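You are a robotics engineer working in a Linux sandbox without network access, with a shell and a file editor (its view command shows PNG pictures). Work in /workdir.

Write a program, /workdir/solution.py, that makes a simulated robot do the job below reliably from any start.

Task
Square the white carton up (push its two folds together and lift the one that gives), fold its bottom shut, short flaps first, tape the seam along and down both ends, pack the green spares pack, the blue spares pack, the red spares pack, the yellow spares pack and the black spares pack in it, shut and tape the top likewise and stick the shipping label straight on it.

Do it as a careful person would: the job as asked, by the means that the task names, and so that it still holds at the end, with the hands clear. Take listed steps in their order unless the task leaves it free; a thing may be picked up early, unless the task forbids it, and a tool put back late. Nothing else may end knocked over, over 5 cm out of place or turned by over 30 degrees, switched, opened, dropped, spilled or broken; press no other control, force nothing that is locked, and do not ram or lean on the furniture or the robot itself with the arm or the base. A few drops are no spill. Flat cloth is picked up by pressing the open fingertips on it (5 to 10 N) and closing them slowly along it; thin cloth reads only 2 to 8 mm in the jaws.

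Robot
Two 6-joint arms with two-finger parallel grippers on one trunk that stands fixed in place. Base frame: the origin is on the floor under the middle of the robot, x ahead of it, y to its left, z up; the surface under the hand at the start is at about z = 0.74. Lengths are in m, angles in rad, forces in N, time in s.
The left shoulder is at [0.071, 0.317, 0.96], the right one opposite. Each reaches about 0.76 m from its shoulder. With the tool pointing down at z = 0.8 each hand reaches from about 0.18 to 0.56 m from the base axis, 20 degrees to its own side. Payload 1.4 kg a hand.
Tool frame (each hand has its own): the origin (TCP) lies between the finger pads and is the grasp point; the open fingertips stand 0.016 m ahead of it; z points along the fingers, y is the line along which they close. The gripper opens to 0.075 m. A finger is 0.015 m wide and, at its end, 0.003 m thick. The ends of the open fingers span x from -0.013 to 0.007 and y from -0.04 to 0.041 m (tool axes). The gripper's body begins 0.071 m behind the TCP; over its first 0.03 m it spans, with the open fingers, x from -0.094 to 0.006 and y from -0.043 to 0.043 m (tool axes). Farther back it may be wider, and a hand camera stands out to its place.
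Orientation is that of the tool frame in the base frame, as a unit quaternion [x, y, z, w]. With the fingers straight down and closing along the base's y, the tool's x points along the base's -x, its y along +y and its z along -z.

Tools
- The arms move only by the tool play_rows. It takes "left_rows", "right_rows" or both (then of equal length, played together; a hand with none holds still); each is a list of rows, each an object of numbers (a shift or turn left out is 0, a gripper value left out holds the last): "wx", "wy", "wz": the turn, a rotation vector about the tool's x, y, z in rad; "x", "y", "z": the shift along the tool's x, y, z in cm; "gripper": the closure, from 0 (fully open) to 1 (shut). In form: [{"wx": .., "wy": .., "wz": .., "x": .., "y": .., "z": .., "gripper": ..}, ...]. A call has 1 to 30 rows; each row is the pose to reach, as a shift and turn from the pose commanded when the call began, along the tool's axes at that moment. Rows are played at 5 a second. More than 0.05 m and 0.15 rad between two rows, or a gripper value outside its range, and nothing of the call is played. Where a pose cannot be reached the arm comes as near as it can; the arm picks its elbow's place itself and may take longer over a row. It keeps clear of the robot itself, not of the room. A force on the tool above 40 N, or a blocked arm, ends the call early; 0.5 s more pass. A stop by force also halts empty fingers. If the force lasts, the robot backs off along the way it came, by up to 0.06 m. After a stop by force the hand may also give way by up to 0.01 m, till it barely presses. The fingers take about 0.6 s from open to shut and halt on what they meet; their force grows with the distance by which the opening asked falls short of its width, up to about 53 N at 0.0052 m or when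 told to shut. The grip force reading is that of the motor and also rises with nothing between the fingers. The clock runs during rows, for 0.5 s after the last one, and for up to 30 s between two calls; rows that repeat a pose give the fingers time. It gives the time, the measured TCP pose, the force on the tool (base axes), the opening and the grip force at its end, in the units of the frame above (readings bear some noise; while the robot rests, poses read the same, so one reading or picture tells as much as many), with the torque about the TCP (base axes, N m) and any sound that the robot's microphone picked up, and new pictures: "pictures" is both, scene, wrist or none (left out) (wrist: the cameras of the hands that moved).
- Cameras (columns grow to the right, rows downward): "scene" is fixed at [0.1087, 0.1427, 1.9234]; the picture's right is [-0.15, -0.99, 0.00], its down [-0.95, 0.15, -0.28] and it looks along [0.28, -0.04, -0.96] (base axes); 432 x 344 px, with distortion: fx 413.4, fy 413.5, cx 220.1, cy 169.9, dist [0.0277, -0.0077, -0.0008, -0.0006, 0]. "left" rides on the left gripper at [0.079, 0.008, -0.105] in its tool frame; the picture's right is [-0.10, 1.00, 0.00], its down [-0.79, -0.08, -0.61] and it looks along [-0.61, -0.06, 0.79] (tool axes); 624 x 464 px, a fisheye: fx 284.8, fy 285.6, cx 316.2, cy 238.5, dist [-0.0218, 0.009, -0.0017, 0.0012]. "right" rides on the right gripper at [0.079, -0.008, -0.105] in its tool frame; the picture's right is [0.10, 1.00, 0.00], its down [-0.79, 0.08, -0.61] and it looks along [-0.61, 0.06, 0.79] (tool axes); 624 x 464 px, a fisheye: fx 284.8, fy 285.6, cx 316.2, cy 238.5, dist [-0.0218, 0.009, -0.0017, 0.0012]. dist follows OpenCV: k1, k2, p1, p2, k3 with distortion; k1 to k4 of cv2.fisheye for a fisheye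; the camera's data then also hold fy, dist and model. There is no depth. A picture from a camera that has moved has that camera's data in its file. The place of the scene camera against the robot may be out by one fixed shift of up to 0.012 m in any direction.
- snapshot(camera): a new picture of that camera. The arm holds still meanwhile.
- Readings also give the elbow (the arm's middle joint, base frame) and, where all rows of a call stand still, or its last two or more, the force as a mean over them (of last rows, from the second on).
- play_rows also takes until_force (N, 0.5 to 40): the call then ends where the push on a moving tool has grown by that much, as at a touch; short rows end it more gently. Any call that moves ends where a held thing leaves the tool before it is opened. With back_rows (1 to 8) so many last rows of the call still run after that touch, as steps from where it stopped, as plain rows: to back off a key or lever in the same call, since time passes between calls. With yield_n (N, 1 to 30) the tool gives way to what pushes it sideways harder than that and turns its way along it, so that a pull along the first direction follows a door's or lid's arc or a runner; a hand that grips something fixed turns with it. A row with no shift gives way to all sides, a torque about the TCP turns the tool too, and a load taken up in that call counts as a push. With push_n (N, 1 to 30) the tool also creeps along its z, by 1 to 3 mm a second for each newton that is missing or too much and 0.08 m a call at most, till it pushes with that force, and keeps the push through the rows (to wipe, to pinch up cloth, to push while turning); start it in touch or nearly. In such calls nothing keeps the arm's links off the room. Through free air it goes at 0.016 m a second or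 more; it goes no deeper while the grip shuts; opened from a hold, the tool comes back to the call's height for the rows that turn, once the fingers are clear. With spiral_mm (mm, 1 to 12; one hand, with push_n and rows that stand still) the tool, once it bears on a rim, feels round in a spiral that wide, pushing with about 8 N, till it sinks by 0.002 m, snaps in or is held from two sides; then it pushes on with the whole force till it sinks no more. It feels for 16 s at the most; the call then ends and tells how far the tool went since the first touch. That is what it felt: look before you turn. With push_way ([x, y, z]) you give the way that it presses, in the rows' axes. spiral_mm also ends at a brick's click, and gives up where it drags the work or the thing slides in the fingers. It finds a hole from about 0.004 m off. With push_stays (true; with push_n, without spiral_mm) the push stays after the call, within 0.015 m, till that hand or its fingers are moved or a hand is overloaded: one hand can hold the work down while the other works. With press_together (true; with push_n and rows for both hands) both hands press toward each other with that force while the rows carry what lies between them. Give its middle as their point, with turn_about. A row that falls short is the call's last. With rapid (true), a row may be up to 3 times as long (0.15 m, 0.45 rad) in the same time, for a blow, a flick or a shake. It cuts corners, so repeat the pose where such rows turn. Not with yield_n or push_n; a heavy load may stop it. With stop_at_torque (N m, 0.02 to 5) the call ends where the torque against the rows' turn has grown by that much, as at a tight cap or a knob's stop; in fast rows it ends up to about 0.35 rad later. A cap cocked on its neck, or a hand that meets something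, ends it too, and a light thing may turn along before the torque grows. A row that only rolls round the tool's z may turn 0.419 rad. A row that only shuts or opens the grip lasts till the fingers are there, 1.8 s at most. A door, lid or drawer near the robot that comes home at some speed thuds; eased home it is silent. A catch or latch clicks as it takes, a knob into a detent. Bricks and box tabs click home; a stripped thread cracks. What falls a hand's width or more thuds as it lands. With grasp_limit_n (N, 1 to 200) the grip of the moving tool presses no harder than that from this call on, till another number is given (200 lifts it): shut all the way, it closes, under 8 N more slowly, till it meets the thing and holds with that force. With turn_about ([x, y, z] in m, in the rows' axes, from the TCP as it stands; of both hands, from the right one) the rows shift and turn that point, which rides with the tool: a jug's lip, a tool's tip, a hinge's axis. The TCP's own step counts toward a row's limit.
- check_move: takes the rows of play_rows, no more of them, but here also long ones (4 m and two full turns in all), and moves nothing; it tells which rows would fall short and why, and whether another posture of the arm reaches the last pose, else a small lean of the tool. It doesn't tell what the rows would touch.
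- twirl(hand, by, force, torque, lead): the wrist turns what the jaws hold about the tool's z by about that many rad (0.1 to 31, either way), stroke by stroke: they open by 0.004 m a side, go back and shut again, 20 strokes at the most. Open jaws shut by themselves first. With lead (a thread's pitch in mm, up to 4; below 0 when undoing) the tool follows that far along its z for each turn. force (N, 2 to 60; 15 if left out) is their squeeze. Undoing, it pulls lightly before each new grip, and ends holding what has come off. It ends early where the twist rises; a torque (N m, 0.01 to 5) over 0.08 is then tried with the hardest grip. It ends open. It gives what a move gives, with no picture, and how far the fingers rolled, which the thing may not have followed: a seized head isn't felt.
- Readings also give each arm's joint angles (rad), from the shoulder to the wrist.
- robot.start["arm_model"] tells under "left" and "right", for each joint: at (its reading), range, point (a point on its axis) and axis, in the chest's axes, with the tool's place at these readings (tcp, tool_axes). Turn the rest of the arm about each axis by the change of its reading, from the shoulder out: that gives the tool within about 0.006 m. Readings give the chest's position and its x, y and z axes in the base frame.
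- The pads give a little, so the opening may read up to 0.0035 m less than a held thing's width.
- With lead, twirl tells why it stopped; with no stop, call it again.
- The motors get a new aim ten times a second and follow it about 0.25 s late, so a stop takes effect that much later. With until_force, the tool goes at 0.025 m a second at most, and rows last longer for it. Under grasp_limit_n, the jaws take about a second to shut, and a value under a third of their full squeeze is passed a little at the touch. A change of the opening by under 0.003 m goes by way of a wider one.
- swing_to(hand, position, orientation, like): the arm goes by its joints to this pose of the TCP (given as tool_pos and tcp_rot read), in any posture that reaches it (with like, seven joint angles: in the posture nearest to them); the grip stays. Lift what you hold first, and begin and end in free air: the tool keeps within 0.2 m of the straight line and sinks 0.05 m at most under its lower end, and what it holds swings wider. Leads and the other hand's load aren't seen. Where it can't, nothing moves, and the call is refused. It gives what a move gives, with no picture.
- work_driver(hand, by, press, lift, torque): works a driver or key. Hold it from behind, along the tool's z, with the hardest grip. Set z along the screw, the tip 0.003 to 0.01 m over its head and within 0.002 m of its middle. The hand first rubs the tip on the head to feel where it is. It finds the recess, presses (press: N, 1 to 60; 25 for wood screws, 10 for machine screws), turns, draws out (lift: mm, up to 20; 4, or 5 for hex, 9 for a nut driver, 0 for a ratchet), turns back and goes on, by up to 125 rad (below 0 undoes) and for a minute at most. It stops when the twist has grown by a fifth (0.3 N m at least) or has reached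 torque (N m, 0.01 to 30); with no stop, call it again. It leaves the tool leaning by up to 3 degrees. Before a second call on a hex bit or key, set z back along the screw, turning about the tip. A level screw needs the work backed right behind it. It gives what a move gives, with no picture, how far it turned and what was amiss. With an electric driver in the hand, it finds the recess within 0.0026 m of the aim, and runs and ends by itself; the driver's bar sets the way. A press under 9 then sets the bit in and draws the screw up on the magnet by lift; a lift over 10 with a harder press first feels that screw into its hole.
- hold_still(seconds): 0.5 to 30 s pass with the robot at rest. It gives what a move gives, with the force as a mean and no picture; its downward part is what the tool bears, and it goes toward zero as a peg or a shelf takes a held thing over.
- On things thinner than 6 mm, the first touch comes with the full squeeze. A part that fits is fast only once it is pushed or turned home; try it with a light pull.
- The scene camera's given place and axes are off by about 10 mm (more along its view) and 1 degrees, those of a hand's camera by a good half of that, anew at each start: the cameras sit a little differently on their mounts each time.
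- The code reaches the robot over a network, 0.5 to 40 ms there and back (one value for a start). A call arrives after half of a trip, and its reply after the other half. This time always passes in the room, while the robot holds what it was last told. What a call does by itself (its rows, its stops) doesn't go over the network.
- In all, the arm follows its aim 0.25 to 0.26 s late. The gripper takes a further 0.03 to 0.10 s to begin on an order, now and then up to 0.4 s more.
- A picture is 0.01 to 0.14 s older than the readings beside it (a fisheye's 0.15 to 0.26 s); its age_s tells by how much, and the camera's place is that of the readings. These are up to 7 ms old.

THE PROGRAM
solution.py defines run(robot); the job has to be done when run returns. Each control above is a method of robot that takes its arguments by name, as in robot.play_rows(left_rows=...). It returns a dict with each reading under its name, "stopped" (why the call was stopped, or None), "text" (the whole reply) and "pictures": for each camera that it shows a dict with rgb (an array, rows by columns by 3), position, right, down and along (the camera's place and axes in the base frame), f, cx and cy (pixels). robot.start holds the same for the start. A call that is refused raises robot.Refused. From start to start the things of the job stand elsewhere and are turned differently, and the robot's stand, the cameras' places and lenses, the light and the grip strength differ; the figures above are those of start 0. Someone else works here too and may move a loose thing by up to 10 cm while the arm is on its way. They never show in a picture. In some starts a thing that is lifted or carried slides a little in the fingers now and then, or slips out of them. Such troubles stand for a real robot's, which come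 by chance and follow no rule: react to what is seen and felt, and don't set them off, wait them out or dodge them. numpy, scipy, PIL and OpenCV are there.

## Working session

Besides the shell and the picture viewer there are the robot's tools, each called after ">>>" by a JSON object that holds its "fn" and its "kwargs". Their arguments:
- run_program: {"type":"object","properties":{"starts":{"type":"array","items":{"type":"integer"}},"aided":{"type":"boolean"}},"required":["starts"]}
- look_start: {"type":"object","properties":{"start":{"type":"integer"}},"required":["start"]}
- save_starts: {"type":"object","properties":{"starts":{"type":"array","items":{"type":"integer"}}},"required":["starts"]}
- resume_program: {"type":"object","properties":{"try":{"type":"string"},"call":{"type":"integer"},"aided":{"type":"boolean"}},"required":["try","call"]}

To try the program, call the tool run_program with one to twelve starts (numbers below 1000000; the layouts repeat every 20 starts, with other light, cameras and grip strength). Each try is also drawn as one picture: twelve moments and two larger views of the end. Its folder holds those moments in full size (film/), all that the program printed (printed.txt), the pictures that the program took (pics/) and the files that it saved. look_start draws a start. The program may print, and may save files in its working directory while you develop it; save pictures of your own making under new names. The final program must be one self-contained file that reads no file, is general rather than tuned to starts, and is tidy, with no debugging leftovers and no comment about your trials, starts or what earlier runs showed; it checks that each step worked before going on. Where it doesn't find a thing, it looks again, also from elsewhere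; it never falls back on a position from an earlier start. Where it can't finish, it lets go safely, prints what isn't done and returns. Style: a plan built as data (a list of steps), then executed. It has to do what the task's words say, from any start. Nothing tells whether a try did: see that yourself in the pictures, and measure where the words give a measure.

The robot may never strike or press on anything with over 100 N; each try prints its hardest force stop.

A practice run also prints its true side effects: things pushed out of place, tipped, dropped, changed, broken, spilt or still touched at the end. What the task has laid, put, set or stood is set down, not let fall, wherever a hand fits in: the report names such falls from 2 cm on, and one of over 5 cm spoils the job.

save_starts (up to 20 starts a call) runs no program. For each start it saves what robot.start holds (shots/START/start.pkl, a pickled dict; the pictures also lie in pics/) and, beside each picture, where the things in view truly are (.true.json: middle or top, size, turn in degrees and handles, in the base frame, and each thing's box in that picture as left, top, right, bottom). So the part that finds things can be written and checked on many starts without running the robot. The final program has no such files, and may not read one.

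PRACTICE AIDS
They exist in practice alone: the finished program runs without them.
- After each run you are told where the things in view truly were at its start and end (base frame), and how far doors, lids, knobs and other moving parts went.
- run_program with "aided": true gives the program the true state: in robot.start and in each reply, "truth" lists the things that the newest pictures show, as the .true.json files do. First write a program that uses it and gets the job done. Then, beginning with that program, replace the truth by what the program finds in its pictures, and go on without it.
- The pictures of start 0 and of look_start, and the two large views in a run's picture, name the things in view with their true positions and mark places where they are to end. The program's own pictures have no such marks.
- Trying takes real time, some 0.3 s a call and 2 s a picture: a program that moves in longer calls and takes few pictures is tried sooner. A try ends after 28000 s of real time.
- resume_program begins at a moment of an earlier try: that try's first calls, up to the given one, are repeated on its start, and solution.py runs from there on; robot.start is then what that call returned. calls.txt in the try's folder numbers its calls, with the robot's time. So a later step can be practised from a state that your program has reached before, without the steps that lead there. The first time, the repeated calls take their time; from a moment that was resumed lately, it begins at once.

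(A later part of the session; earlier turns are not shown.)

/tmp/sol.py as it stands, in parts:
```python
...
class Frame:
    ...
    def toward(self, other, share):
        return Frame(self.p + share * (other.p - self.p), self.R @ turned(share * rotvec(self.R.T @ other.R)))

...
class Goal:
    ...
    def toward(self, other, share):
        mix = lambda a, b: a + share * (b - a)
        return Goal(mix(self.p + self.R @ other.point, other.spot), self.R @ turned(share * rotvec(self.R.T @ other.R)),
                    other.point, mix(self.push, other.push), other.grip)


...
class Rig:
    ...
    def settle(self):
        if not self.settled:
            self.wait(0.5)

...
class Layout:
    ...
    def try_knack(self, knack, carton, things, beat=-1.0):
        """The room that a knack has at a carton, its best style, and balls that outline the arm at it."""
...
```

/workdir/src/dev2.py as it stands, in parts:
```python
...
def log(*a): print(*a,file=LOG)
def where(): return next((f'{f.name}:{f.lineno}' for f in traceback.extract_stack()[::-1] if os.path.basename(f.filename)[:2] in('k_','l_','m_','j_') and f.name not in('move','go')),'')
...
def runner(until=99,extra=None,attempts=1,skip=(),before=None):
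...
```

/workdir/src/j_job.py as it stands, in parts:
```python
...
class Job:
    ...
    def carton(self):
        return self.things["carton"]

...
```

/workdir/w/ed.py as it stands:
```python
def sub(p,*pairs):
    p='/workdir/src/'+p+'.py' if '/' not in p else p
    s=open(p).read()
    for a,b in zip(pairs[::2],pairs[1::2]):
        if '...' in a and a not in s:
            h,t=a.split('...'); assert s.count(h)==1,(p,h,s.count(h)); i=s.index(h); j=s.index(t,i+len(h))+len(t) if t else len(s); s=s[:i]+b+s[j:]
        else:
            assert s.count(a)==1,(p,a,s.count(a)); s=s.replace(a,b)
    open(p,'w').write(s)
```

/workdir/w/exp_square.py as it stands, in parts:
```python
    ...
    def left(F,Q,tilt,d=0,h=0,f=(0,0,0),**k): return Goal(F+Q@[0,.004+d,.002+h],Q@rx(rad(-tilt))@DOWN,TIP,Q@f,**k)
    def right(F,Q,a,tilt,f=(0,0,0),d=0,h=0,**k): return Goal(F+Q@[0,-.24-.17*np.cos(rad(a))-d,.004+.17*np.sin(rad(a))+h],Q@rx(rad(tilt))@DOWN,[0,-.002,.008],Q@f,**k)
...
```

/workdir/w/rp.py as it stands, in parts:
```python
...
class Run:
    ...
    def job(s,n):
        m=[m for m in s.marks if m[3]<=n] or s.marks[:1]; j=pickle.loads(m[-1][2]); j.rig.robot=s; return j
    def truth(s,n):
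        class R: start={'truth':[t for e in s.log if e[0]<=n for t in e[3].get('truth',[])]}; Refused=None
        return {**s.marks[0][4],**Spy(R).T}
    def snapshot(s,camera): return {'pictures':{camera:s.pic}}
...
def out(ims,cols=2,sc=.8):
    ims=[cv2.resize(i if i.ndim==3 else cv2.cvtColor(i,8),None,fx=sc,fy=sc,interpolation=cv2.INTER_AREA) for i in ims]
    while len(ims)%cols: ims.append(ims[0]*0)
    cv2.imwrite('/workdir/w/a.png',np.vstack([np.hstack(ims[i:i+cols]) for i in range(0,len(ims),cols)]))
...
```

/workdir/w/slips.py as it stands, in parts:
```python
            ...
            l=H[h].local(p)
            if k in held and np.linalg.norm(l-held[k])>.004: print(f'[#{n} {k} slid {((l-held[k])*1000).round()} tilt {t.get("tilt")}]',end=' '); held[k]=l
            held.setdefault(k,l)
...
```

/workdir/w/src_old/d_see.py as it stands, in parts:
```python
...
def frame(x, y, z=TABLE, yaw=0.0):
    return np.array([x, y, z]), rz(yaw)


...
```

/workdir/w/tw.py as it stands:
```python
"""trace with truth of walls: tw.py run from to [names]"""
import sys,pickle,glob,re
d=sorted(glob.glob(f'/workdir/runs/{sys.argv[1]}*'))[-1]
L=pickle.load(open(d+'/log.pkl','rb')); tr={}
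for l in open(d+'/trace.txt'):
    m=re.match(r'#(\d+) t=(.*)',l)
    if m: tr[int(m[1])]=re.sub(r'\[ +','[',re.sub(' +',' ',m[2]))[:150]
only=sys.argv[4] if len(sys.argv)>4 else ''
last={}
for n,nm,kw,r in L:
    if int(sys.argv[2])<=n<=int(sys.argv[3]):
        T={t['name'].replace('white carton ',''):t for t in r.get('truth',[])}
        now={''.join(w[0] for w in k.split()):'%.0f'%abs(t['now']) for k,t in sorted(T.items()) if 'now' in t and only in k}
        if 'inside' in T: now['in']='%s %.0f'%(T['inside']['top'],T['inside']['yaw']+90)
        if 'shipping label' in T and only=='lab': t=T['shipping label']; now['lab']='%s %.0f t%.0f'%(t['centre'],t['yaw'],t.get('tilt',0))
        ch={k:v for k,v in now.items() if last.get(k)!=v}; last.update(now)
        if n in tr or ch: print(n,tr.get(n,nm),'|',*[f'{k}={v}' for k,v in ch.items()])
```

```bash
cd /workdir; python - <<'E'
import sys; sys.path.insert(0,'w')
from ed import sub
sub('/workdir/w/slips.py',"np.linalg.norm(l-held[k])>.004","np.linalg.norm(l-held[k])>(.008 if k in PACKS else .013)")
E
cat w/mklay.py; python w/tw.py 082_start35 131 153 'left wall' | cut -c1-130;  python w/tw.py 082_start35 172 217 'left wall' | grep lw= | sed 's/ .*|//' | cut -c1-12 | tr '\n' ' '; echo; python w/tw.py 082_start35 253 272 bottom | cut -c1-190; grep "== [4-7]" runs/082_start35/trace.txt | sed 's/gre(.*)//;s/lab(.*)//' | cut -c1-150
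```

```text
"""collects surveyed layouts into w/layouts.pkl"""
import sys; sys.path[:0]=['/workdir/src','/workdir/w']
from off import *
import n_run
f='/workdir/w/layouts.pkl'; L=pickle.load(open(f,'rb')) if os.path.exists(f) else {}
pl=lambda t:(*t.frame.p[:2].round(4),round(t.frame.yaw,4))
for st in(20,21,22,23,25,26,27,28,29):
    if st-20 in L: continue
    g,P,E,V,T=load(st); C=Carton(true_flat(T)); E.calibrate(V[:14],[C],WIDE); d={'carton':pl(C)}
    for v in V: v.p,v.R=v.arm.camera(v.q)
    for n,(h,lo,hi) in n_run.SOUGHT.items():
        t=make_pack(n) if n in PACKS else globals()['make_'+n](); assert E.spot(t,V,lo,hi) or n=='feeder',(st,n)
        if n=='feeder': t.frame=standing(*T['shipping label']['centre'][:2],rad(T['shipping label']['yaw']+90))
        d[n]=pl(t)
    L[st-20]=d
for p in sorted(glob.glob('/workdir/runs/*/job.pkl')):
    i=int(p.split('start')[1].split('/')[0])%20
    if i not in L:
        for k,what,b,*_ in pickle.load(open(p,'rb')):
            if what=='find the other things': L[i]={n:pl(t) for n,t in pickle.loads(b).things.items()}
pickle.dump(L,open(f,'wb')); print(sorted(L))
131 snapshot | lw=18 in=[0.365, 0.295, 0.828] -1
133 226 back_up:17 L e[-3 0 0] F[0 0 11] w0.0 m0.27 R e[0 -1 0] F[-4 -3 0] w44.9 m0.86  |
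134 227 back_up:21 L e[-3 -1 1] F[3 2 -1] w0.0 m0.27  |
135 228 square_up:64 R e[1 0 1] F[-1 -2 2] w20.9 m0.86  | lw=17
136 232 squeeze:28 L e[0 -2 0] F[-4 -1 -1] w0.0 m0.16 R e[2 4 1] F[-4 -5 0] w22.9 m0.81  | lw=66 in=[0.367, 0.299, 0.831] -2
137 play_rows | lw=78 in=[0.373, 0.064, 0.83] -3
138 242 squeeze:28 L e[-1 -1 0] F[-2 1 1] w0.0 m0.67 R e[0 2 0] F[-3 -2 0] w21.1 m0.63  | lw=99 in=[0.376, -0.002, 0.833] -3
139 play_rows | in=[0.376, -0.002, 0.832] -3
140 swing_to | lw=101 in=[0.377, -0.002, 0.832] -3
141 244 square_up:69 R e[4 1 -3] F[-3 -1 6] w21.1 m0.63  | lw=104
142 245 square_up:71 L e[6 -2 1] F[1 0 -2] w0.0 m0.67  | lw=102 in=[0.377, 0.001, 0.828] -3
143 248 rest:31 L e[0 -10 6] F[1 0 1] w0.0 m0.15  |
144 250 square_up:73 R e[6 2 -4] F[-3 -1 2] w20.9 m0.59  |
145 hold_still | in=[0.377, 0.0, 0.828] -3
146 play_rows | in=[0.376, 0.002, 0.828] -3
147 269 square_up:75 R e[1 0 -2] F[-5 2 1] w20.9 m0.17  |
148 play_rows | lw=80
149 275 find_tube:9 L e[-3 -12 1] F[0 -1 1] w0.0 m0.49 R e[-2 1 -2] F[3 -2 0] w20.9 m0.46  |
172 lw=98 173 lw=103 174 lw=104 176 lw=129 177 lw=130 179 lw=83 203 lw=86 204 lw=98 205 lw=103 208 lw=130 211 lw=84 
253 snapshot | fbf=1 lbf=87 rbf=78 in=[0.453, -0.077, 0.921] 1
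254 482 fold_long_flap:189 R e[-3 1 -2] F[-4 -2 -3] w74.8 m0.34 L e[-2 -7 -3] F[-6 0 -1] w52.1 m0.23  | bbf=2
258 485 fold_long_flap:191 R e[-5 -3 -5] F[-2 0 4] w74.8 m0.61  | lbf=107 rbf=106 in=[0.454, -0.076, 0.921] 1
259 487 fold_long_flap:194 L e[0 -4 -8] F[-7 0 -1] w52.1 m0.12  | lbf=106 rbf=107
260 488 fold_long_flap:195 L e[1 -4 -8] F[-8 2 1] w2.6 m0.12  | bbf=0 fbf=2 lbf=105 in=[0.459, -0.074, 0.921] 2
261 491 fold_long_flap:199 L e[4 -4 -3] F[2 0 3] w2.6 m0.28  | bbf=57 lbf=103 rbf=108 in=[0.454, -0.074, 0.921] 2
262 492 fold_long_flap:202 R e[4 -2 -3] F[-3 -1 -1] w74.8 m0.34  | lbf=88 rbf=88
263 495 fold_long_flap:203 R e[0 -1 -1] F[5 2 2] w0.0 m0.38 L e[4 -4 -4] F[0 0 6] w2.6 m0.28  | bbf=58
264 497 fold_long_flap:208 R e[4 2 2] F[2 1 6] w0.0 m0.40 L e[3 -5 36] F[-4 4 28] w6.2 m0.35  | bbf=59 lbf=87 in=[0.458, -0.073, 0.938] 0
265 498 fold_long_flap:209 R e[14 3 22] F[-7 -4 30] w0.0 m0.59  | bbf=67 fbf=8 lbf=88 rbf=89 in=[0.463, -0.073, 0.935] 1
266 500 fold_long_flap:210 L e[10 -4 28] F[2 1 14] w11.7 m0.39  | bbf=72 fbf=11 lbf=89 in=[0.467, -0.072, 0.934] 1
267 501 fold_long_flap:211 L e[6 -8 18] F[5 -10 6] w12.1 m0.37  | fbf=13 in=[0.463, -0.031, 0.925] 1
268 502 fold_long_flap:212 R e[16 41 17] F[-2 9 22] w0.0 m0.64  | bbf=73 in=[0.465, -0.026, 0.922] 2
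269 504 let_go:104 R e[7 6 11] F[3 1 6] w7.9 m0.76  | bbf=72 fbf=14 lbf=88 in=[0.464, -0.024, 0.919] 2
270 play_rows | bbf=68 fbf=13 rbf=88 in=[0.462, -0.025, 0.923] 1
271 swing_to | bbf=64 fbf=11 in=[0.46, -0.026, 0.926] 1
272 508 let_go:107 R e[2 0 0] F[1 2 -2] w7.9 m0.45  | bbf=58 fbf=10 in=[0.457, -0.028, 0.927] 0
== 4 square the carton up   bbf=0 bw=96 lbf=-0 ltf=-0 lw=84 rbf=0 rtf=0 rw=84
== 5 turn the carton bottom up  box(+2 +2 +0.3)  bbf=0 fbf=1 lbf=0 ltf=-0 lw=92 rbf=-0 rtf=0 rw=92
== 6 move the carton to where its bottom is shut  box(+11 -2 +4.9)  fbf=1 lbf=1 ltf=-0 lw=90 rbf=0 rtf=0 rw=90
== 7 fold the short bottom flaps  box(+5 +3 +0.7)  fbf=-1 lbf=87 ltf=-0 lw=92 rbf=78 rtf=0 rw=92
```

```bash
cd /workdir; ls runs/082_start35/film; cd w; cat > t1.py <<'E'
from rp import *
r=Run('082_start35'); j=r.job(253)
for n in(253,261,263,264,265):
    T=r.truth(n); print(n,{k:T['inside'][k] for k in('top','yaw')},{k:T['white carton'].get(k) for k in('centre','tilt','foot_top_z')},T['back bottom flap']['centre'],T['front top flap']['now'],T['back top flap']['now'])
print(j.layout.try_knack(PINCH['far'],j.carton,j.things)[:2],j.carton.frame.p,j.carton.frame.yaw,j.carton.slant,j.left.errors,j.right.errors)
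print(T['carton leaflet'])
out([cv2.imread(r.file[n]) for n in r.file if 250<n<280][:4],sc=.8)
E
python t1.py
```

```text
00_0s.png
01_29s.png
02_53s.png
03_79s.png
04_106s.png
05_151s.png
06_203s.png
07_261s.png
08_324s.png
09_410s.png
10_517s.png
11_610s.png
253 {'top': [0.453, -0.077, 0.921], 'yaw': -89.0} {'centre': [0.366, -0.078, 0.876], 'tilt': 90, 'foot_top_z': [0.826, 0.927]} [0.54, -0.07, 0.97] 0.0 0.0
261 {'top': [0.454, -0.074, 0.921], 'yaw': -88.0} {'centre': [0.367, -0.076, 0.876], 'tilt': 90, 'foot_top_z': [0.826, 0.927]} [0.504, -0.072, 0.951] 3.3 0.0
263 {'top': [0.454, -0.074, 0.921], 'yaw': -88.0} {'centre': [0.367, -0.076, 0.876], 'tilt': 90, 'foot_top_z': [0.826, 0.927]} [0.504, -0.072, 0.95] 3.3 0.0
264 {'top': [0.458, -0.073, 0.938], 'yaw': -90.0} {'centre': [0.395, -0.075, 0.863], 'tilt': 67, 'foot_top_z': [0.813, 0.914]} [0.493, -0.074, 0.983] 3.3 0.0
265 {'top': [0.463, -0.073, 0.935], 'yaw': -89.0} {'centre': [0.399, -0.074, 0.861], 'tilt': 68, 'foot_top_z': [0.813, 0.909]} [0.498, -0.073, 0.973] 3.3 0.0
(np.float64(0.014855771712497034), (0.102, 45, 1)) [ 0.458 -0.074  0.74 ] 0.029950295330982542 85 [-0.008 -0.001  0.003 -0.027 -0.025 -0.014 -0.007  0.     0.003  0.    -0.001  0.001 -0.013 -0.003 -0.01 ] [ 0.002  0.026  0.013 -0.046 -0.004  0.    -0.001 -0.002  0.011 -0.007  0.004  0.007 -0.004  0.    -0.005]
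{'name': 'carton leaflet', 'centre': [0.815, 0.122, 0.873], 'size': [0.42, 0.193, 0.265], 'yaw': -92.0, 'tilt': 0, 'foot_top_z': [0.74, 1.005], 'n': 0}
```

View /workdir/runs/082_start35/film.png

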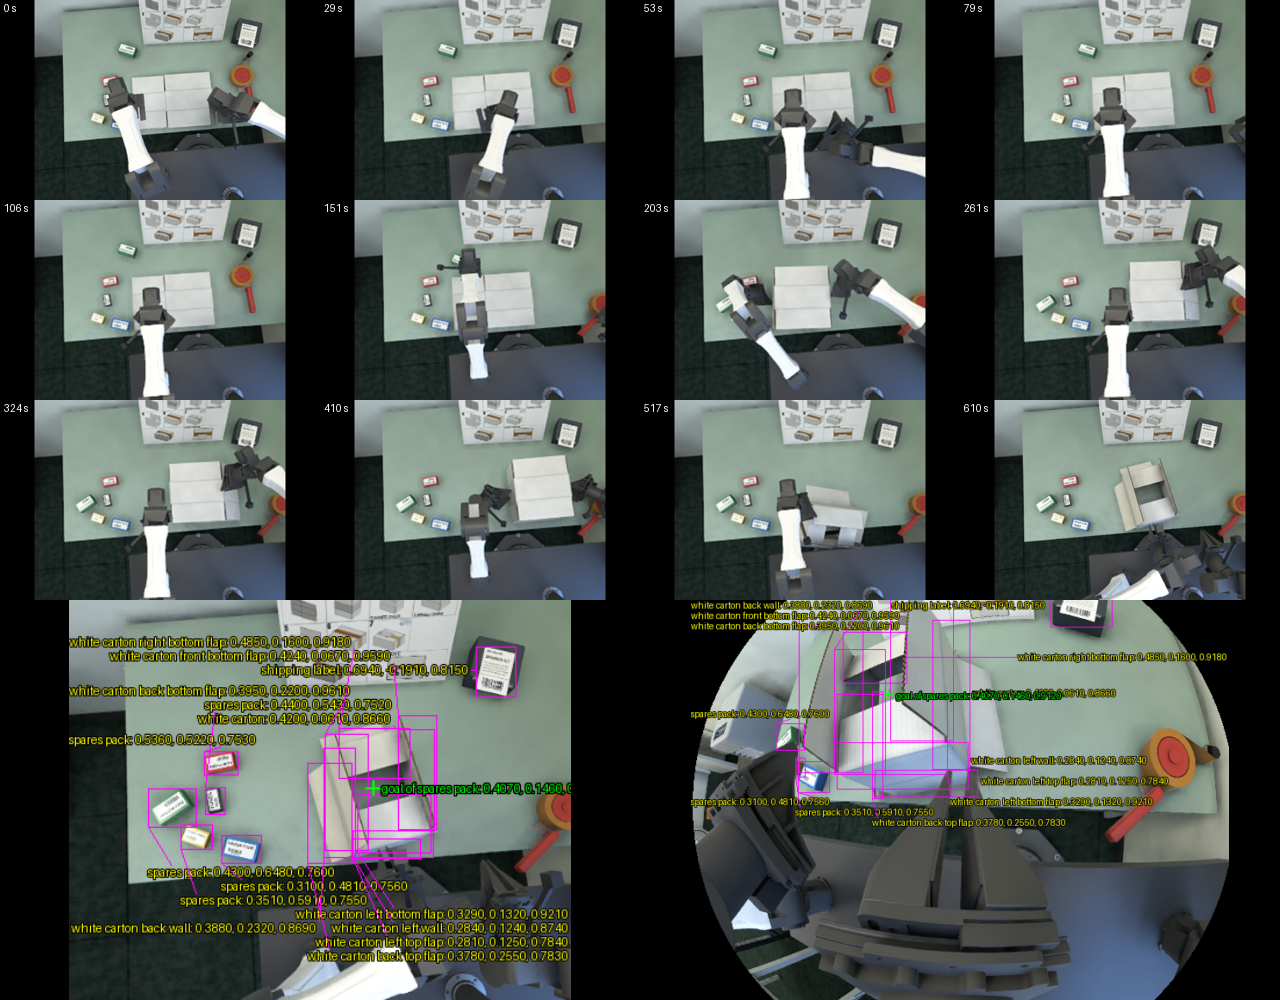

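```bash
cd /workdir; python w/tw.py 082_start35 253 268 'left wall' | grep lw= | sed 's/ .*|//' | cut -c1-12 | tr '\n' ' '; cat > solution.py <<'E'
import sys; sys.path.insert(0,'/workdir/src')
from dev2 import *
def before(S,job):
    play=Rig.play
    def fine(g,paths,**k):
        if where() in('fold_long_flap:208',):
            a=g.left; A,B=a.goal,paths[a][-1]; g.settle(); S.snapshot(camera='right')
            for s in np.linspace(0,1,7):
                play(g,{a:[A.toward(B,s)]},**k); T=S.T
                print([T[n]['now'] for n in('back bottom flap','left bottom flap','right bottom flap','left wall','front bottom flap')],T['white carton']['tilt'],T['white carton']['centre'],g.last['left_contact_force'],g.last['left_torque'][1],a.width)
            S.snapshot(camera='right'); S.snapshot(camera='left'); raise Exception
        else: play(g,paths,**k)
    Rig.play=fine
run=runner(attempts=1,before=before)
E
```

```text
253 lw=92 in 258 lw=91 in 260 lw=90 in 264 lw=89 in 265 lw=90 in 268 lw=89 in 
```

>>> {"fn": "resume_program", "kwargs": {"try": "082_start35", "call": 253, "aided": true}}

```text
start 35: the program ran to its end; ended at 502 s after 21 calls; force stops 0; side effects: ship carton back bottom is still touched; ship carton front bottom is still touched; picture: runs/083_start35/film.png
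truly, at the start (base frame, m): spares pack middle [0.693, 0.422, 0.76], turned 67.0 degrees; white carton inside top [0.367, 0.297, 0.828], turned -91.0 degrees; spares pack middle [0.31, 0.481, 0.756], turned -108.0 degrees; spares pack middle [0.536, 0.522, 0.753], turned 97.0 degrees; spares pack middle [0.351, 0.591, 0.755], turned -114.0 degrees; spares pack middle [0.44, 0.543, 0.752], turned 7.0 degrees; shipping label middle [0.694, -0.191, 0.815], turned -110.0 degrees; white carton left bottom flap middle [0.322, 0.333, 0.749], turned to 0.0 degrees (shut 90.0, open 0.0); white carton back bottom flap middle [0.315, 0.128, 0.752], turned to 0.0 degrees (shut 90.0, open 0.0); white carton front bottom flap middle [0.318, 0.298, 0.742], turned to 0.0 degrees (shut 90.0, open 0.0); white carton left wall middle [0.412, 0.331, 0.749], turned to 2.0 degrees (shut 90.0, open 0.0); white carton back wall middle [0.408, 0.126, 0.752], turned to 178.0 degrees (shut 90.0, open 0.0); white carton left top flap middle [0.502, 0.33, 0.749], turned to 0.0 degrees (shut 90.0, open 0.0); white carton front top flap middle [0.505, 0.294, 0.742], turned to 0.0 degrees (shut 90.0, open 0.0); white carton back top flap middle [0.502, 0.125, 0.752], turned to 0.0 degrees (shut 90.0, open 0.0); red tape gun middle [0.463, -0.156, 0.769], turned 2.0 degrees
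truly, at the end (base frame, m): white carton middle [0.391, -0.079, 0.87], turned -90.0 degrees; spares pack middle [0.43, 0.648, 0.76], turned 120.0 degrees; white carton inside top [0.457, -0.074, 0.941], turned -90.0 degrees; spares pack middle [0.31, 0.481, 0.756], turned -108.0 degrees; spares pack middle [0.536, 0.522, 0.753], turned 97.0 degrees; spares pack middle [0.351, 0.591, 0.755], turned -114.0 degrees; spares pack middle [0.44, 0.543, 0.752], turned 7.0 degrees; shipping label middle [0.694, -0.191, 0.815], turned -110.0 degrees; white carton left bottom flap middle [0.455, 0.004, 0.94], turned to 87.6 degrees (shut 90.0, open 0.0); white carton right bottom flap middle [0.457, -0.153, 0.949], turned to 88.2 degrees (shut 90.0, open 0.0); white carton back bottom flap middle [0.494, -0.073, 0.985], turned to 58.7 degrees (shut 90.0, open 0.0); white carton left wall middle [0.472, 0.044, 0.892], turned to 89.4 degrees (shut 90.0, open 0.0); white carton right wall middle [0.473, -0.199, 0.907], turned to 89.4 degrees (shut 90.0, open 0.0); white carton back wall middle [0.554, -0.076, 0.929], turned to 90.6 degrees (shut 90.0, open 0.0); white carton front bottom flap middle [0.357, -0.074, 0.957], turned to -2.0 degrees (shut 90.0, open 0.0); white carton left top flap middle [0.502, 0.044, 0.808], turned to -6.1 degrees (shut 90.0, open 0.0)
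truly, parts that move: white carton left bottom flap turns from 90 (shut) to 0 (open) degrees: 0 at the start, 0 to 144.1 on the way, 87.6 at the end; white carton back bottom flap turns from 90 (shut) to 0 (open) degrees: 0 at the start, -1.5 to 58.7 on the way, 58.7 at the end; white carton front bottom flap turns from 90 (shut) to 0 (open) degrees: 0 at the start, -2 to 1 on the way, -2 at the end; white carton left wall turns from 90 (shut) to 0 (open) degrees: 2 at the start, 2 to 130.1 on the way, 89.4 at the end; white carton back wall turns from 90 (shut) to 0 (open) degrees: 178 at the start, 49.9 to 178 on the way, 90.6 at the end; white carton left top flap turns from 90 (shut) to 0 (open) degrees: 0 at the start, -6.1 to 0 on the way, -6.1 at the end; white carton front top flap turns from 90 (shut) to 0 (open) degrees: 0 at the start, 0 to 2.3 on the way, 2.3 at the end; white carton back top flap turns from 90 (shut) to 0 (open) degrees: 0 at the start, 0 to 1.8 on the way, 0.9 at the end
[57.5, 88.1, 87.6, 90.3, -1.5] 90 [0.367, -0.076, 0.876] [-1.3, 1.1, 4.4] 0.44 0.0026
[57.5, 88.1, 87.5, 90.4, -1.6] 89 [0.362, -0.075, 0.877] [-1.4, 4.7, 15.2] 1.92 0.0031
[57.5, 88.0, 87.7, 90.1, -1.6] 87 [0.36, -0.074, 0.878] [-0.3, 7.8, 23.4] 3.06 0.004
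[57.7, 87.9, 87.8, 90.0, -1.6] 84 [0.363, -0.073, 0.879] [-1.2, 7.7, 27.3] 3.74 0.0051
[57.6, 87.6, 88.1, 89.6, -1.8] 73 [0.393, -0.075, 0.868] [4.0, 4.9, 18.8] 1.58 0.0048
[58.4, 87.6, 88.2, 89.4, -1.9] 71 [0.392, -0.078, 0.87] [-2.7, 3.8, 29.7] 3.69 0.0046
[58.7, 87.6, 88.2, 89.4, -2.0] 70 [0.391, -0.079, 0.87] [-4.3, 4.4, 32.6] 4.43 0.0055

 ['fold_long_flaps:233', 'fold_long_flap:208', 'move:23', 'move:158', 'fine:11'] Exception()
t 501.6 real 25
```

```bash
cd /workdir/w; cat > t1.py <<'E'
from rp import *
r=Run('083'); ns=sorted(r.file)
out([cv2.imread(r.file[ns[-3]])[0:300,110:520],cv2.imread(r.file[ns[-1]])[0:300,110:520]],sc=1.5)
T=Spy(type('R',(),{'start':r.log[-4][3],'Refused':0})).T
for n in('left bottom flap','back bottom flap','left wall','back wall'): print({k:v for k,v in T[n].items() if k not in('box',)})
E
python t1.py
```

```text
{'name': 'white carton left bottom flap', 'centre': [0.458, 0.004, 0.939], 'handles': [[0.483, -0.03, 0.951]], 'moves': 'turns', 'axis': [0.95, 0.02, 0.32], 'pivot': [0.458, 0.047, 0.936], 'now': 87.6, 'shut_open': [90.0, 0.0], 'n': 0}
{'name': 'white carton back bottom flap', 'centre': [0.499, -0.073, 0.982], 'handles': [[0.465, -0.112, 0.992]], 'moves': 'turns', 'axis': [0.01, -1.0, 0.05], 'pivot': [0.541, -0.072, 0.973], 'now': 58.4, 'shut_open': [90.0, 0.0], 'n': 0}
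{'name': 'white carton left wall', 'centre': [0.473, 0.046, 0.891], 'moves': 'turns', 'axis': [-0.32, 0.04, 0.95], 'pivot': [0.554, 0.045, 0.919], 'now': 89.4, 'shut_open': [90.0, 0.0], 'n': 0}
{'name': 'white carton back wall', 'centre': [0.557, -0.074, 0.925], 'moves': 'turns', 'axis': [-0.32, 0.04, 0.95], 'pivot': [0.557, -0.194, 0.93], 'now': 90.6, 'shut_open': [90.0, 0.0], 'n': 0}
```

View /workdir/w/a.png

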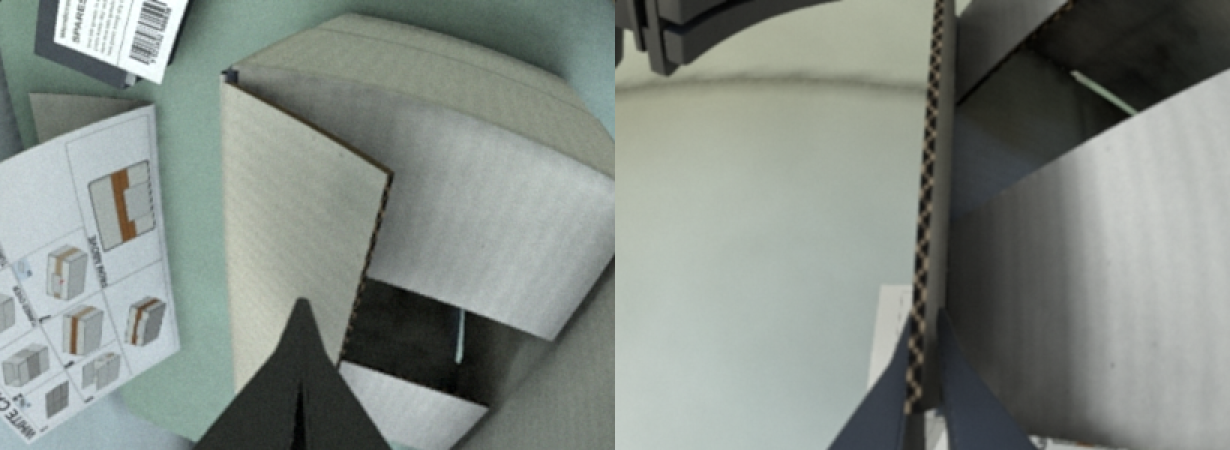

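```bash
cd /workdir; wc -l src/*.py; cat src/l_carton.py
```

```text
   105 src/a_base.py
    73 src/b_body.py
   202 src/b_rig.py
    29 src/c_cam.py
   177 src/d_see.py
    61 src/dev.py
    66 src/dev2.py
   197 src/e_world.py
   156 src/f_plan.py
   162 src/g_eyes.py
   162 src/h_poses.py
   146 src/i_layout.py
   111 src/j_job.py
   160 src/k_table.py
   274 src/l_carton.py
    54 src/m_label.py
    51 src/n_run.py
  2186 total
from k_table import *

CLAMP, SPRUNG, TAPED = 8, SPRING * 90, 0.85


def find_tube(job):
    """Find the carton at whatever slant its end walls have; gives that slant."""
    frame = job.carton.frame
    job.eyes.find_carton(others=[Carton(frame)] + [Carton(frame, "tube", slant) for slant in range(10, 106, 5)])
    return job.carton.slant


def back_up(job, slew, right_goal):
    """Set the left fingertips beside their fold, just over the table as they feel it; gives that height."""
    left, frame, slant = job.left, job.carton.frame, job.carton.slant
    job.eyes.confirm_carton(*job.arms)
    job.move({left: [backing(frame, slant, 0.008, 0, slew, push=-UP * force) for force in (0, 6)], job.right: right_goal}, speed=0.05, rest=1)
    level = left.where(left.goal.point)[2] - TABLE + 0.0025
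    if level > 0.009:
        raise Trouble("the left fingertips have not got down beside the fold")
    job.move({left: backing(frame, slant, 0.008, level, slew)})
    return level


def squeeze(job, pose, frame, level, slews, way):
    """Push the two folds toward each other, through a list of slants and forces."""
    pushes = [(slant, unit([0, 0.12, 0.004] - lifted_fold(slant)) * force) for slant, force in way]
    job.move({job.left: [backing(frame, slant, 0, level + 0.007 * ramp(slant, 40, 65), slews[0], push=-Y * push[1]) for slant, push in pushes],
              job.right: [pose(frame, slant, 0, 0, slews[1], push=push) for slant, push in pushes]}, speed=0.04)


def pry_open(job):
    """Push the folds of the flat carton together till the right one gives, and lift it."""
    left, right = job.arms
    first = find_tube(job)
    if first >= 15:
        return
    frame = job.carton.frame
    slews = [job.layout.style(knack, Carton(frame))[0] for knack in (BACK, PRY)]
    job.go({left: backing(frame, first, 0.008, 0.05, slews[0], grip=1), right: prying(frame, 2, 0.015, 0.05, slews[1], grip=1)})
    level = back_up(job, slews[0], prying(frame, 2, 0.015, 0, slews[1]))
    for way in ([(2, 2), (2, 6)], [(5, 14), (5, 25)], [(8, 24), (15, 18), (25, 12), (40, 8), (60, 6)]):
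        squeeze(job, prying, frame, level, slews, way)
    gave = job.reached(0.022, right)
    if gave:
        squeeze(job, prying, frame, level, slews, [(75, 5)])
        job.rig.wait(CREASE_TIME / 2)
    squeeze(job, prying, frame, level, slews, [(55, 4), (40, 4), (25, 2), (10, 0)])
    job.move({left: backing(frame, 10, 0.015, 0.03, slews[0]), right: prying(frame, 10, 0.025, 0.01, slews[1])}, speed=0.05)
    if not gave:
        raise Trouble("the fold does not give")
    job.things["carton"] = Carton(frame, "tube", 25)


def square_up(job):
    """Open the carton and bend it past square, so that it springs back to square."""
    left, right = job.arms
    pry_open(job)
    first = find_tube(job) - 3
    frame = job.carton.frame
    slews = [job.layout.style(knack, Carton(frame))[0] for knack in (BACK, LIFT_FOLD)]
    job.go({left: backing(frame, first, 0.008, 0.05, slews[0], grip=1), right: bending(frame, first, 0.03, 0.03, slews[1], grip=0.4)})
    level = back_up(job, slews[0], bending(frame, first, 0, 0, slews[1]))
    job.rig.grip(0.72, right)
    squeeze(job, bending, frame, level, slews, [(slant, 5) for slant in np.linspace(first, max(first, 65), 4)])
    frame = job.layout.stations["square"].frame
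    job.things["carton"] = Carton(frame, "tube", 100)
    squeeze(job, bending, frame, level, (0, 0), [(80, 4), (95, 4)])
    job.move({right: bending(frame, 100, push=[0, 2, -8])}, speed=0.04)
    job.check_reached("the lifted fold is not between the right fingers", 0.009, right)
    job.move({left: backing(frame, 95, 0.04, 0.04)})
    job.rest(left)
    job.move({right: [bending(frame, slant, push=[0, 2, -8]) for slant in (115, 125)]}, speed=0.06)
    job.rig.wait(CREASE_TIME + 1)
    job.move({right: [bending(frame, slant, 0.015, 0.02) for slant in (130, 115, 105, 95, 85, 75, 65)] + [bending(frame, 65, 0.06, 0.04)]}, speed=0.04)
    if abs(find_tube(job) - 90) > 6:
        raise Trouble("the carton does not stay square")


def clamp(job, slope):
    middle = job.carton.middle
    job.go({arm: clamping(arm, middle, slope, 0.03, grip=0.2) for arm in job.arms})
    job.eyes.confirm_carton(*job.arms)
    job.move({arm: [clamping(arm, middle, slope, 0, force) for force in (0, CLAMP)] for arm in job.arms}, speed=0.04)


def unclamp(job, carton, slope):
    job.things["carton"] = carton
    job.move({arm: [clamping(arm, carton.middle, slope, 0, CLAMP), clamping(arm, carton.middle, slope, 0.03)] for arm in job.arms}, speed=0.04)


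def locate(job, *others):
    """Find the carton as it should be or as one of the others; till its bottom is taped it may be out of square."""
    carton = job.carton
    if carton.stance == "on flaps" and len(carton.raised()) == 4:
        others += tuple(carton.but(slant=90 + skew, frame=carton.frame.then(R=rz(-rad(skew)))) for skew in (5, -5, 10, -10, 16, -16))
    return job.eyes.find_carton(others=others)


def tip_over(job, stance, station):
    """Lift the carton between both hands and give it a quarter turn forward."""
    start, end = job.carton, Carton(job.layout.stations[station].frame, stance)
    if job.retrying:
        locate(job, end)
        start = job.carton
    if start.stance == stance:
        return
    corners = start.middle.local(start.frame(start.solids[0]))
    clamp(job, TURN_FROM)
    way = []
    for share in np.linspace(0, 1, 7):
        height = 0.012 - (corners @ ry(share * np.pi / 2)[2]).min()
        way.append((start.frame.toward(end.frame, share).then(UP * height), TURN_FROM + share * (TURN_TO - TURN_FROM)))
    job.move({arm: [clamping(arm, middle, slope, 0, CLAMP) for middle, slope in way] for arm in job.arms}, speed=0.1, spin=0.45)
    unclamp(job, end, TURN_TO)
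    locate(job, start.but(frame=end.frame))
    if job.carton.stance != stance:
        raise Trouble("the carton has not turned over")


def stands_at(job, station, within):
    ends = [Y * HALF_LENGTH, -Y * HALF_LENGTH]
    return np.linalg.norm(job.carton.frame(ends) - job.layout.stations[station].frame(ends), axis=1).max() < within


def slide(job, station):
    """Slide the carton to another place between both hands."""
    if job.retrying:
        locate(job)
    clamp(job, SLIDING)
    unclamp(job, job.carton.but(frame=job.layout.stations[station].frame), SLIDING)
    locate(job)
    if not stands_at(job, station, 0.02):
        raise Trouble("the carton has not got to its place")


def shift(job, station):
    """Carry the open carton by its short flaps to another place, which also sets it square."""
    if job.retrying:
        locate(job)
    start = job.carton
    end = start.but(frame=job.layout.stations[station].frame, slant=90)
    job.go({arm: hoisting(arm, start, 0.055, grip=0.35) for arm in job.arms})
    job.eyes.confirm_carton(*job.arms)
    job.move({arm: hoisting(arm, start) for arm in job.arms}, speed=0.08)
    job.rig.grip(1, *job.arms)
    if min(arm.width for arm in job.arms) < 0.001:
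        raise Trouble("a short flap is not between the fingers")
    job.things["carton"] = end
    job.move({arm: [hoisting(arm, carton, 0.01, push=UP) for carton in (start, end)] + [hoisting(arm, end)] for arm in job.arms}, speed=0.06)
    job.rig.grip(0.6, *job.arms)
    job.move({arm: hoisting(arm, end, 0.055) for arm in job.arms}, speed=0.1)
    locate(job)
    if abs(job.carton.slant - 90) > 6 or not stands_at(job, station, 0.02):
        raise Trouble("the carton does not stand square at its place")


def fetch_back(job, station):
    """On a second try, look for the carton anew and bring it back if it has strayed."""
    if job.retrying:
        locate(job)
        if not stands_at(job, station, 0.02):
            (shift if len(job.carton.raised()) == 4 else slide)(job, station)


def fold_short_flaps(job, station, bend):
    """Bend both short flaps in past level, so that they spring back to about level."""
    fetch_back(job, station)
    top = job.carton.top
    job.go({arm: folding(arm, top, 0, 0.035, grip=1) for arm in job.arms})
    job.eyes.confirm_carton(*job.arms)
    job.move({arm: [folding(arm, top, 0, 0.015)] + [folding(arm, top, angle, 0, 2) for angle in (*range(15, 121, 15), bend)] for arm in job.arms}, speed=0.04)
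    job.carton.flaps.update(left=SPRING * bend, right=SPRING * bend)
    gave = job.reached(0.015, *job.arms)
    job.rig.wait(CREASE_TIME if gave else 0.5)
    job.move({arm: [folding(arm, top, angle) for angle in range(115, 39, -15)] + [folding(arm, top, 35, 0.035)] for arm in job.arms}, speed=0.04)
    if not gave:
        raise Trouble("the short flaps do not give")
    locate(job)


def fold_long_flap(job, flap):
    """Bend a long flap in with the left hand and crease it with the right, which first holds the short flaps down."""
    left, right = job.arms
    carton, top = job.carton, job.carton.top
    style, rests_at = job.layout.style(PINCH[flap]), carton.flaps[flap]
    pinch = lambda *where, **more: pinching(left, top, flap, style, *where, **more)
    if flap == "far":
        job.go({right: sinking(top, 0.07, grip=0), left: pinch(rests_at, 0.07, grip=0.3)})
        job.eyes.confirm_carton(*job.arms)
        job.move({right: [sinking(top), sinking(top, 0, 4)]}, speed=0.08)
    else:
        job.go({left: pinch(rests_at, 0.07, grip=0.3)})
    job.move({left: pinch(rests_at)}, speed=0.08)
    job.rig.grip(1, left)
    if left.width < 0.001:
        carton.flaps[flap] = 25 - min(rests_at, 25)
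        raise Trouble(f"the {flap} flap is not in the left hand")
    job.move({left: [pinch(angle) for angle in np.linspace(rests_at, 58, 4)[1:]]}, speed=0.05)
    carton.flaps[flap] = 25
    if flap == "far":
        job.move({right: sinking(top, 0.07)}, speed=0.08)
        job.move({right: creasing(right, top, flap, 80, 0.05, grip=1), left: pinch(58, push=-2 * UP)}, by_joints=True, speed=0.1)
    elif right.goal.push.any():
        job.move({right: creasing(right, top, "far", 90, 0.065)}, speed=0.08)
    else:
        job.go({right: creasing(right, top, "far", 90, 0.065, grip=1)})
    job.move({right: creasing(right, top, flap, 80, 0.045), left: pinch(81, push=-2 * UP)}, speed=0.08)
    job.move({right: [creasing(right, top, flap, 80, 0.005), creasing(right, top, flap, 80, 0, 6)]}, speed=0.06)
    job.move({left: pinch(80, 0, 0.003, grip=0.85)}, rest=2)
    job.move({left: pinch(80, 0.05, 0.003)}, speed=0.08)
    job.move({right: creasing(right, top, flap, 90, 0, 12)}, speed=0.05)
    job.check_down(f"the {flap} flap does not lie flat", 0.01, right)
    carton.flaps[flap] = SPRUNG


def hold_seam(job):
    """Press both creased long flaps shut with the left hand."""
    left, right = job.arms
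    top = job.carton.top
    job.go({left: straddling(left, top, 0.065, grip=0)})
    job.move({left: [straddling(left, top, up, force) for up, force in ((0.035, 0), (0.02, 7), (0, 12))]}, speed=0.04)
    job.move({left: straddling(left, top, 0, 22), right: right.goal.but(UP * 0.04, push=np.zeros(3))}, speed=0.05)
    job.check_down("the long flaps do not stay shut", 0.005, left)
    job.carton.flaps = dict.fromkeys(FLAP_WAYS, 90)


def fold_long_flaps(job, station):
    """Fold and crease the long flaps, and leave the left hand holding them shut."""
    fetch_back(job, station)
    for flap in PINCH:
        if job.carton.flaps[flap] < SPRUNG:
            fold_long_flap(job, flap)
    hold_seam(job)


def stand_by(job, style, gun_goals):
    """Take the left hand out of the tape gun's way."""
    swept = np.vstack([job.planner.posed(job.right, goal) for goal in gun_goals])
    waiting = lambda *spot: [dabbing(job.left, np.array(spot), style, grip=1)]
    spot = job.planner.choose(job.left, "wait", product((0.4, 0.33, 0.26), (0.35, 0.45, 0.55), (1.0, 0.94)), waiting, partner=swept)
    job.go({job.left: waiting(*spot)[0]})


def tape_seam(job, station):
    """Run the tape gun up the right end, along the seam and down the left end, while the left hand holds the carton."""
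    left, right = job.arms
    if job.retrying:
        job.carton.flaps.update(far=SPRUNG, near=SPRUNG)
        if job.eyes.taped(locate(job)) > TAPED:
            job.carton.flaps.update(far=90, near=90)
            return
        fetch_back(job, station)
        ready_gun(job)
        hold_seam(job)
    job.eyes.find_carton([right])
    top = job.carton.top
    spot, style = job.layout.style(ANCHOR)
    job.take(right, "gun", TAPING_GRASP)
    job.go({right: taping(top, TAPE_START)[0]}, speed=0.16, rest=2)
    job.move({right: taping(top, TAPE_STICK)}, speed=0.04, rest=3)
    job.move({right: taping(top, TAPE_UP)}, speed=0.03)
    job.move({left: [straddling(left, top, 0.03), straddling(left, top, 0.04, out=0.14)]}, speed=0.08)
    stand_by(job, style, taping(top, [(0.08, 0.014, lean, 0, 0) for lean in range(30, -61, -15)]))
    job.move({right: taping(top, TAPE_ON)}, speed=0.05)
    job.go({left: dabbing(left, top(spot), style, 0.03)})
    job.move({left: [dabbing(left, top(spot), style), dabbing(left, top(spot), style, 0, 15)]}, speed=0.04)
    job.move({right: taping(top, TAPE_DOWN + TAPE_EASE)}, speed=0.02)
    job.move({left: dabbing(left, top(spot), style, 0.03)}, speed=0.04)
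    stand_by(job, style, taping(top, TAPE_EASE + TAPE_CUT))
    job.move({right: taping(top, TAPE_CUT)}, speed=0.05)
    job.put(right)
    if job.eyes.taped(locate(job)) <= TAPED:
        raise Trouble("the tape does not cover the seam and both ends")
```

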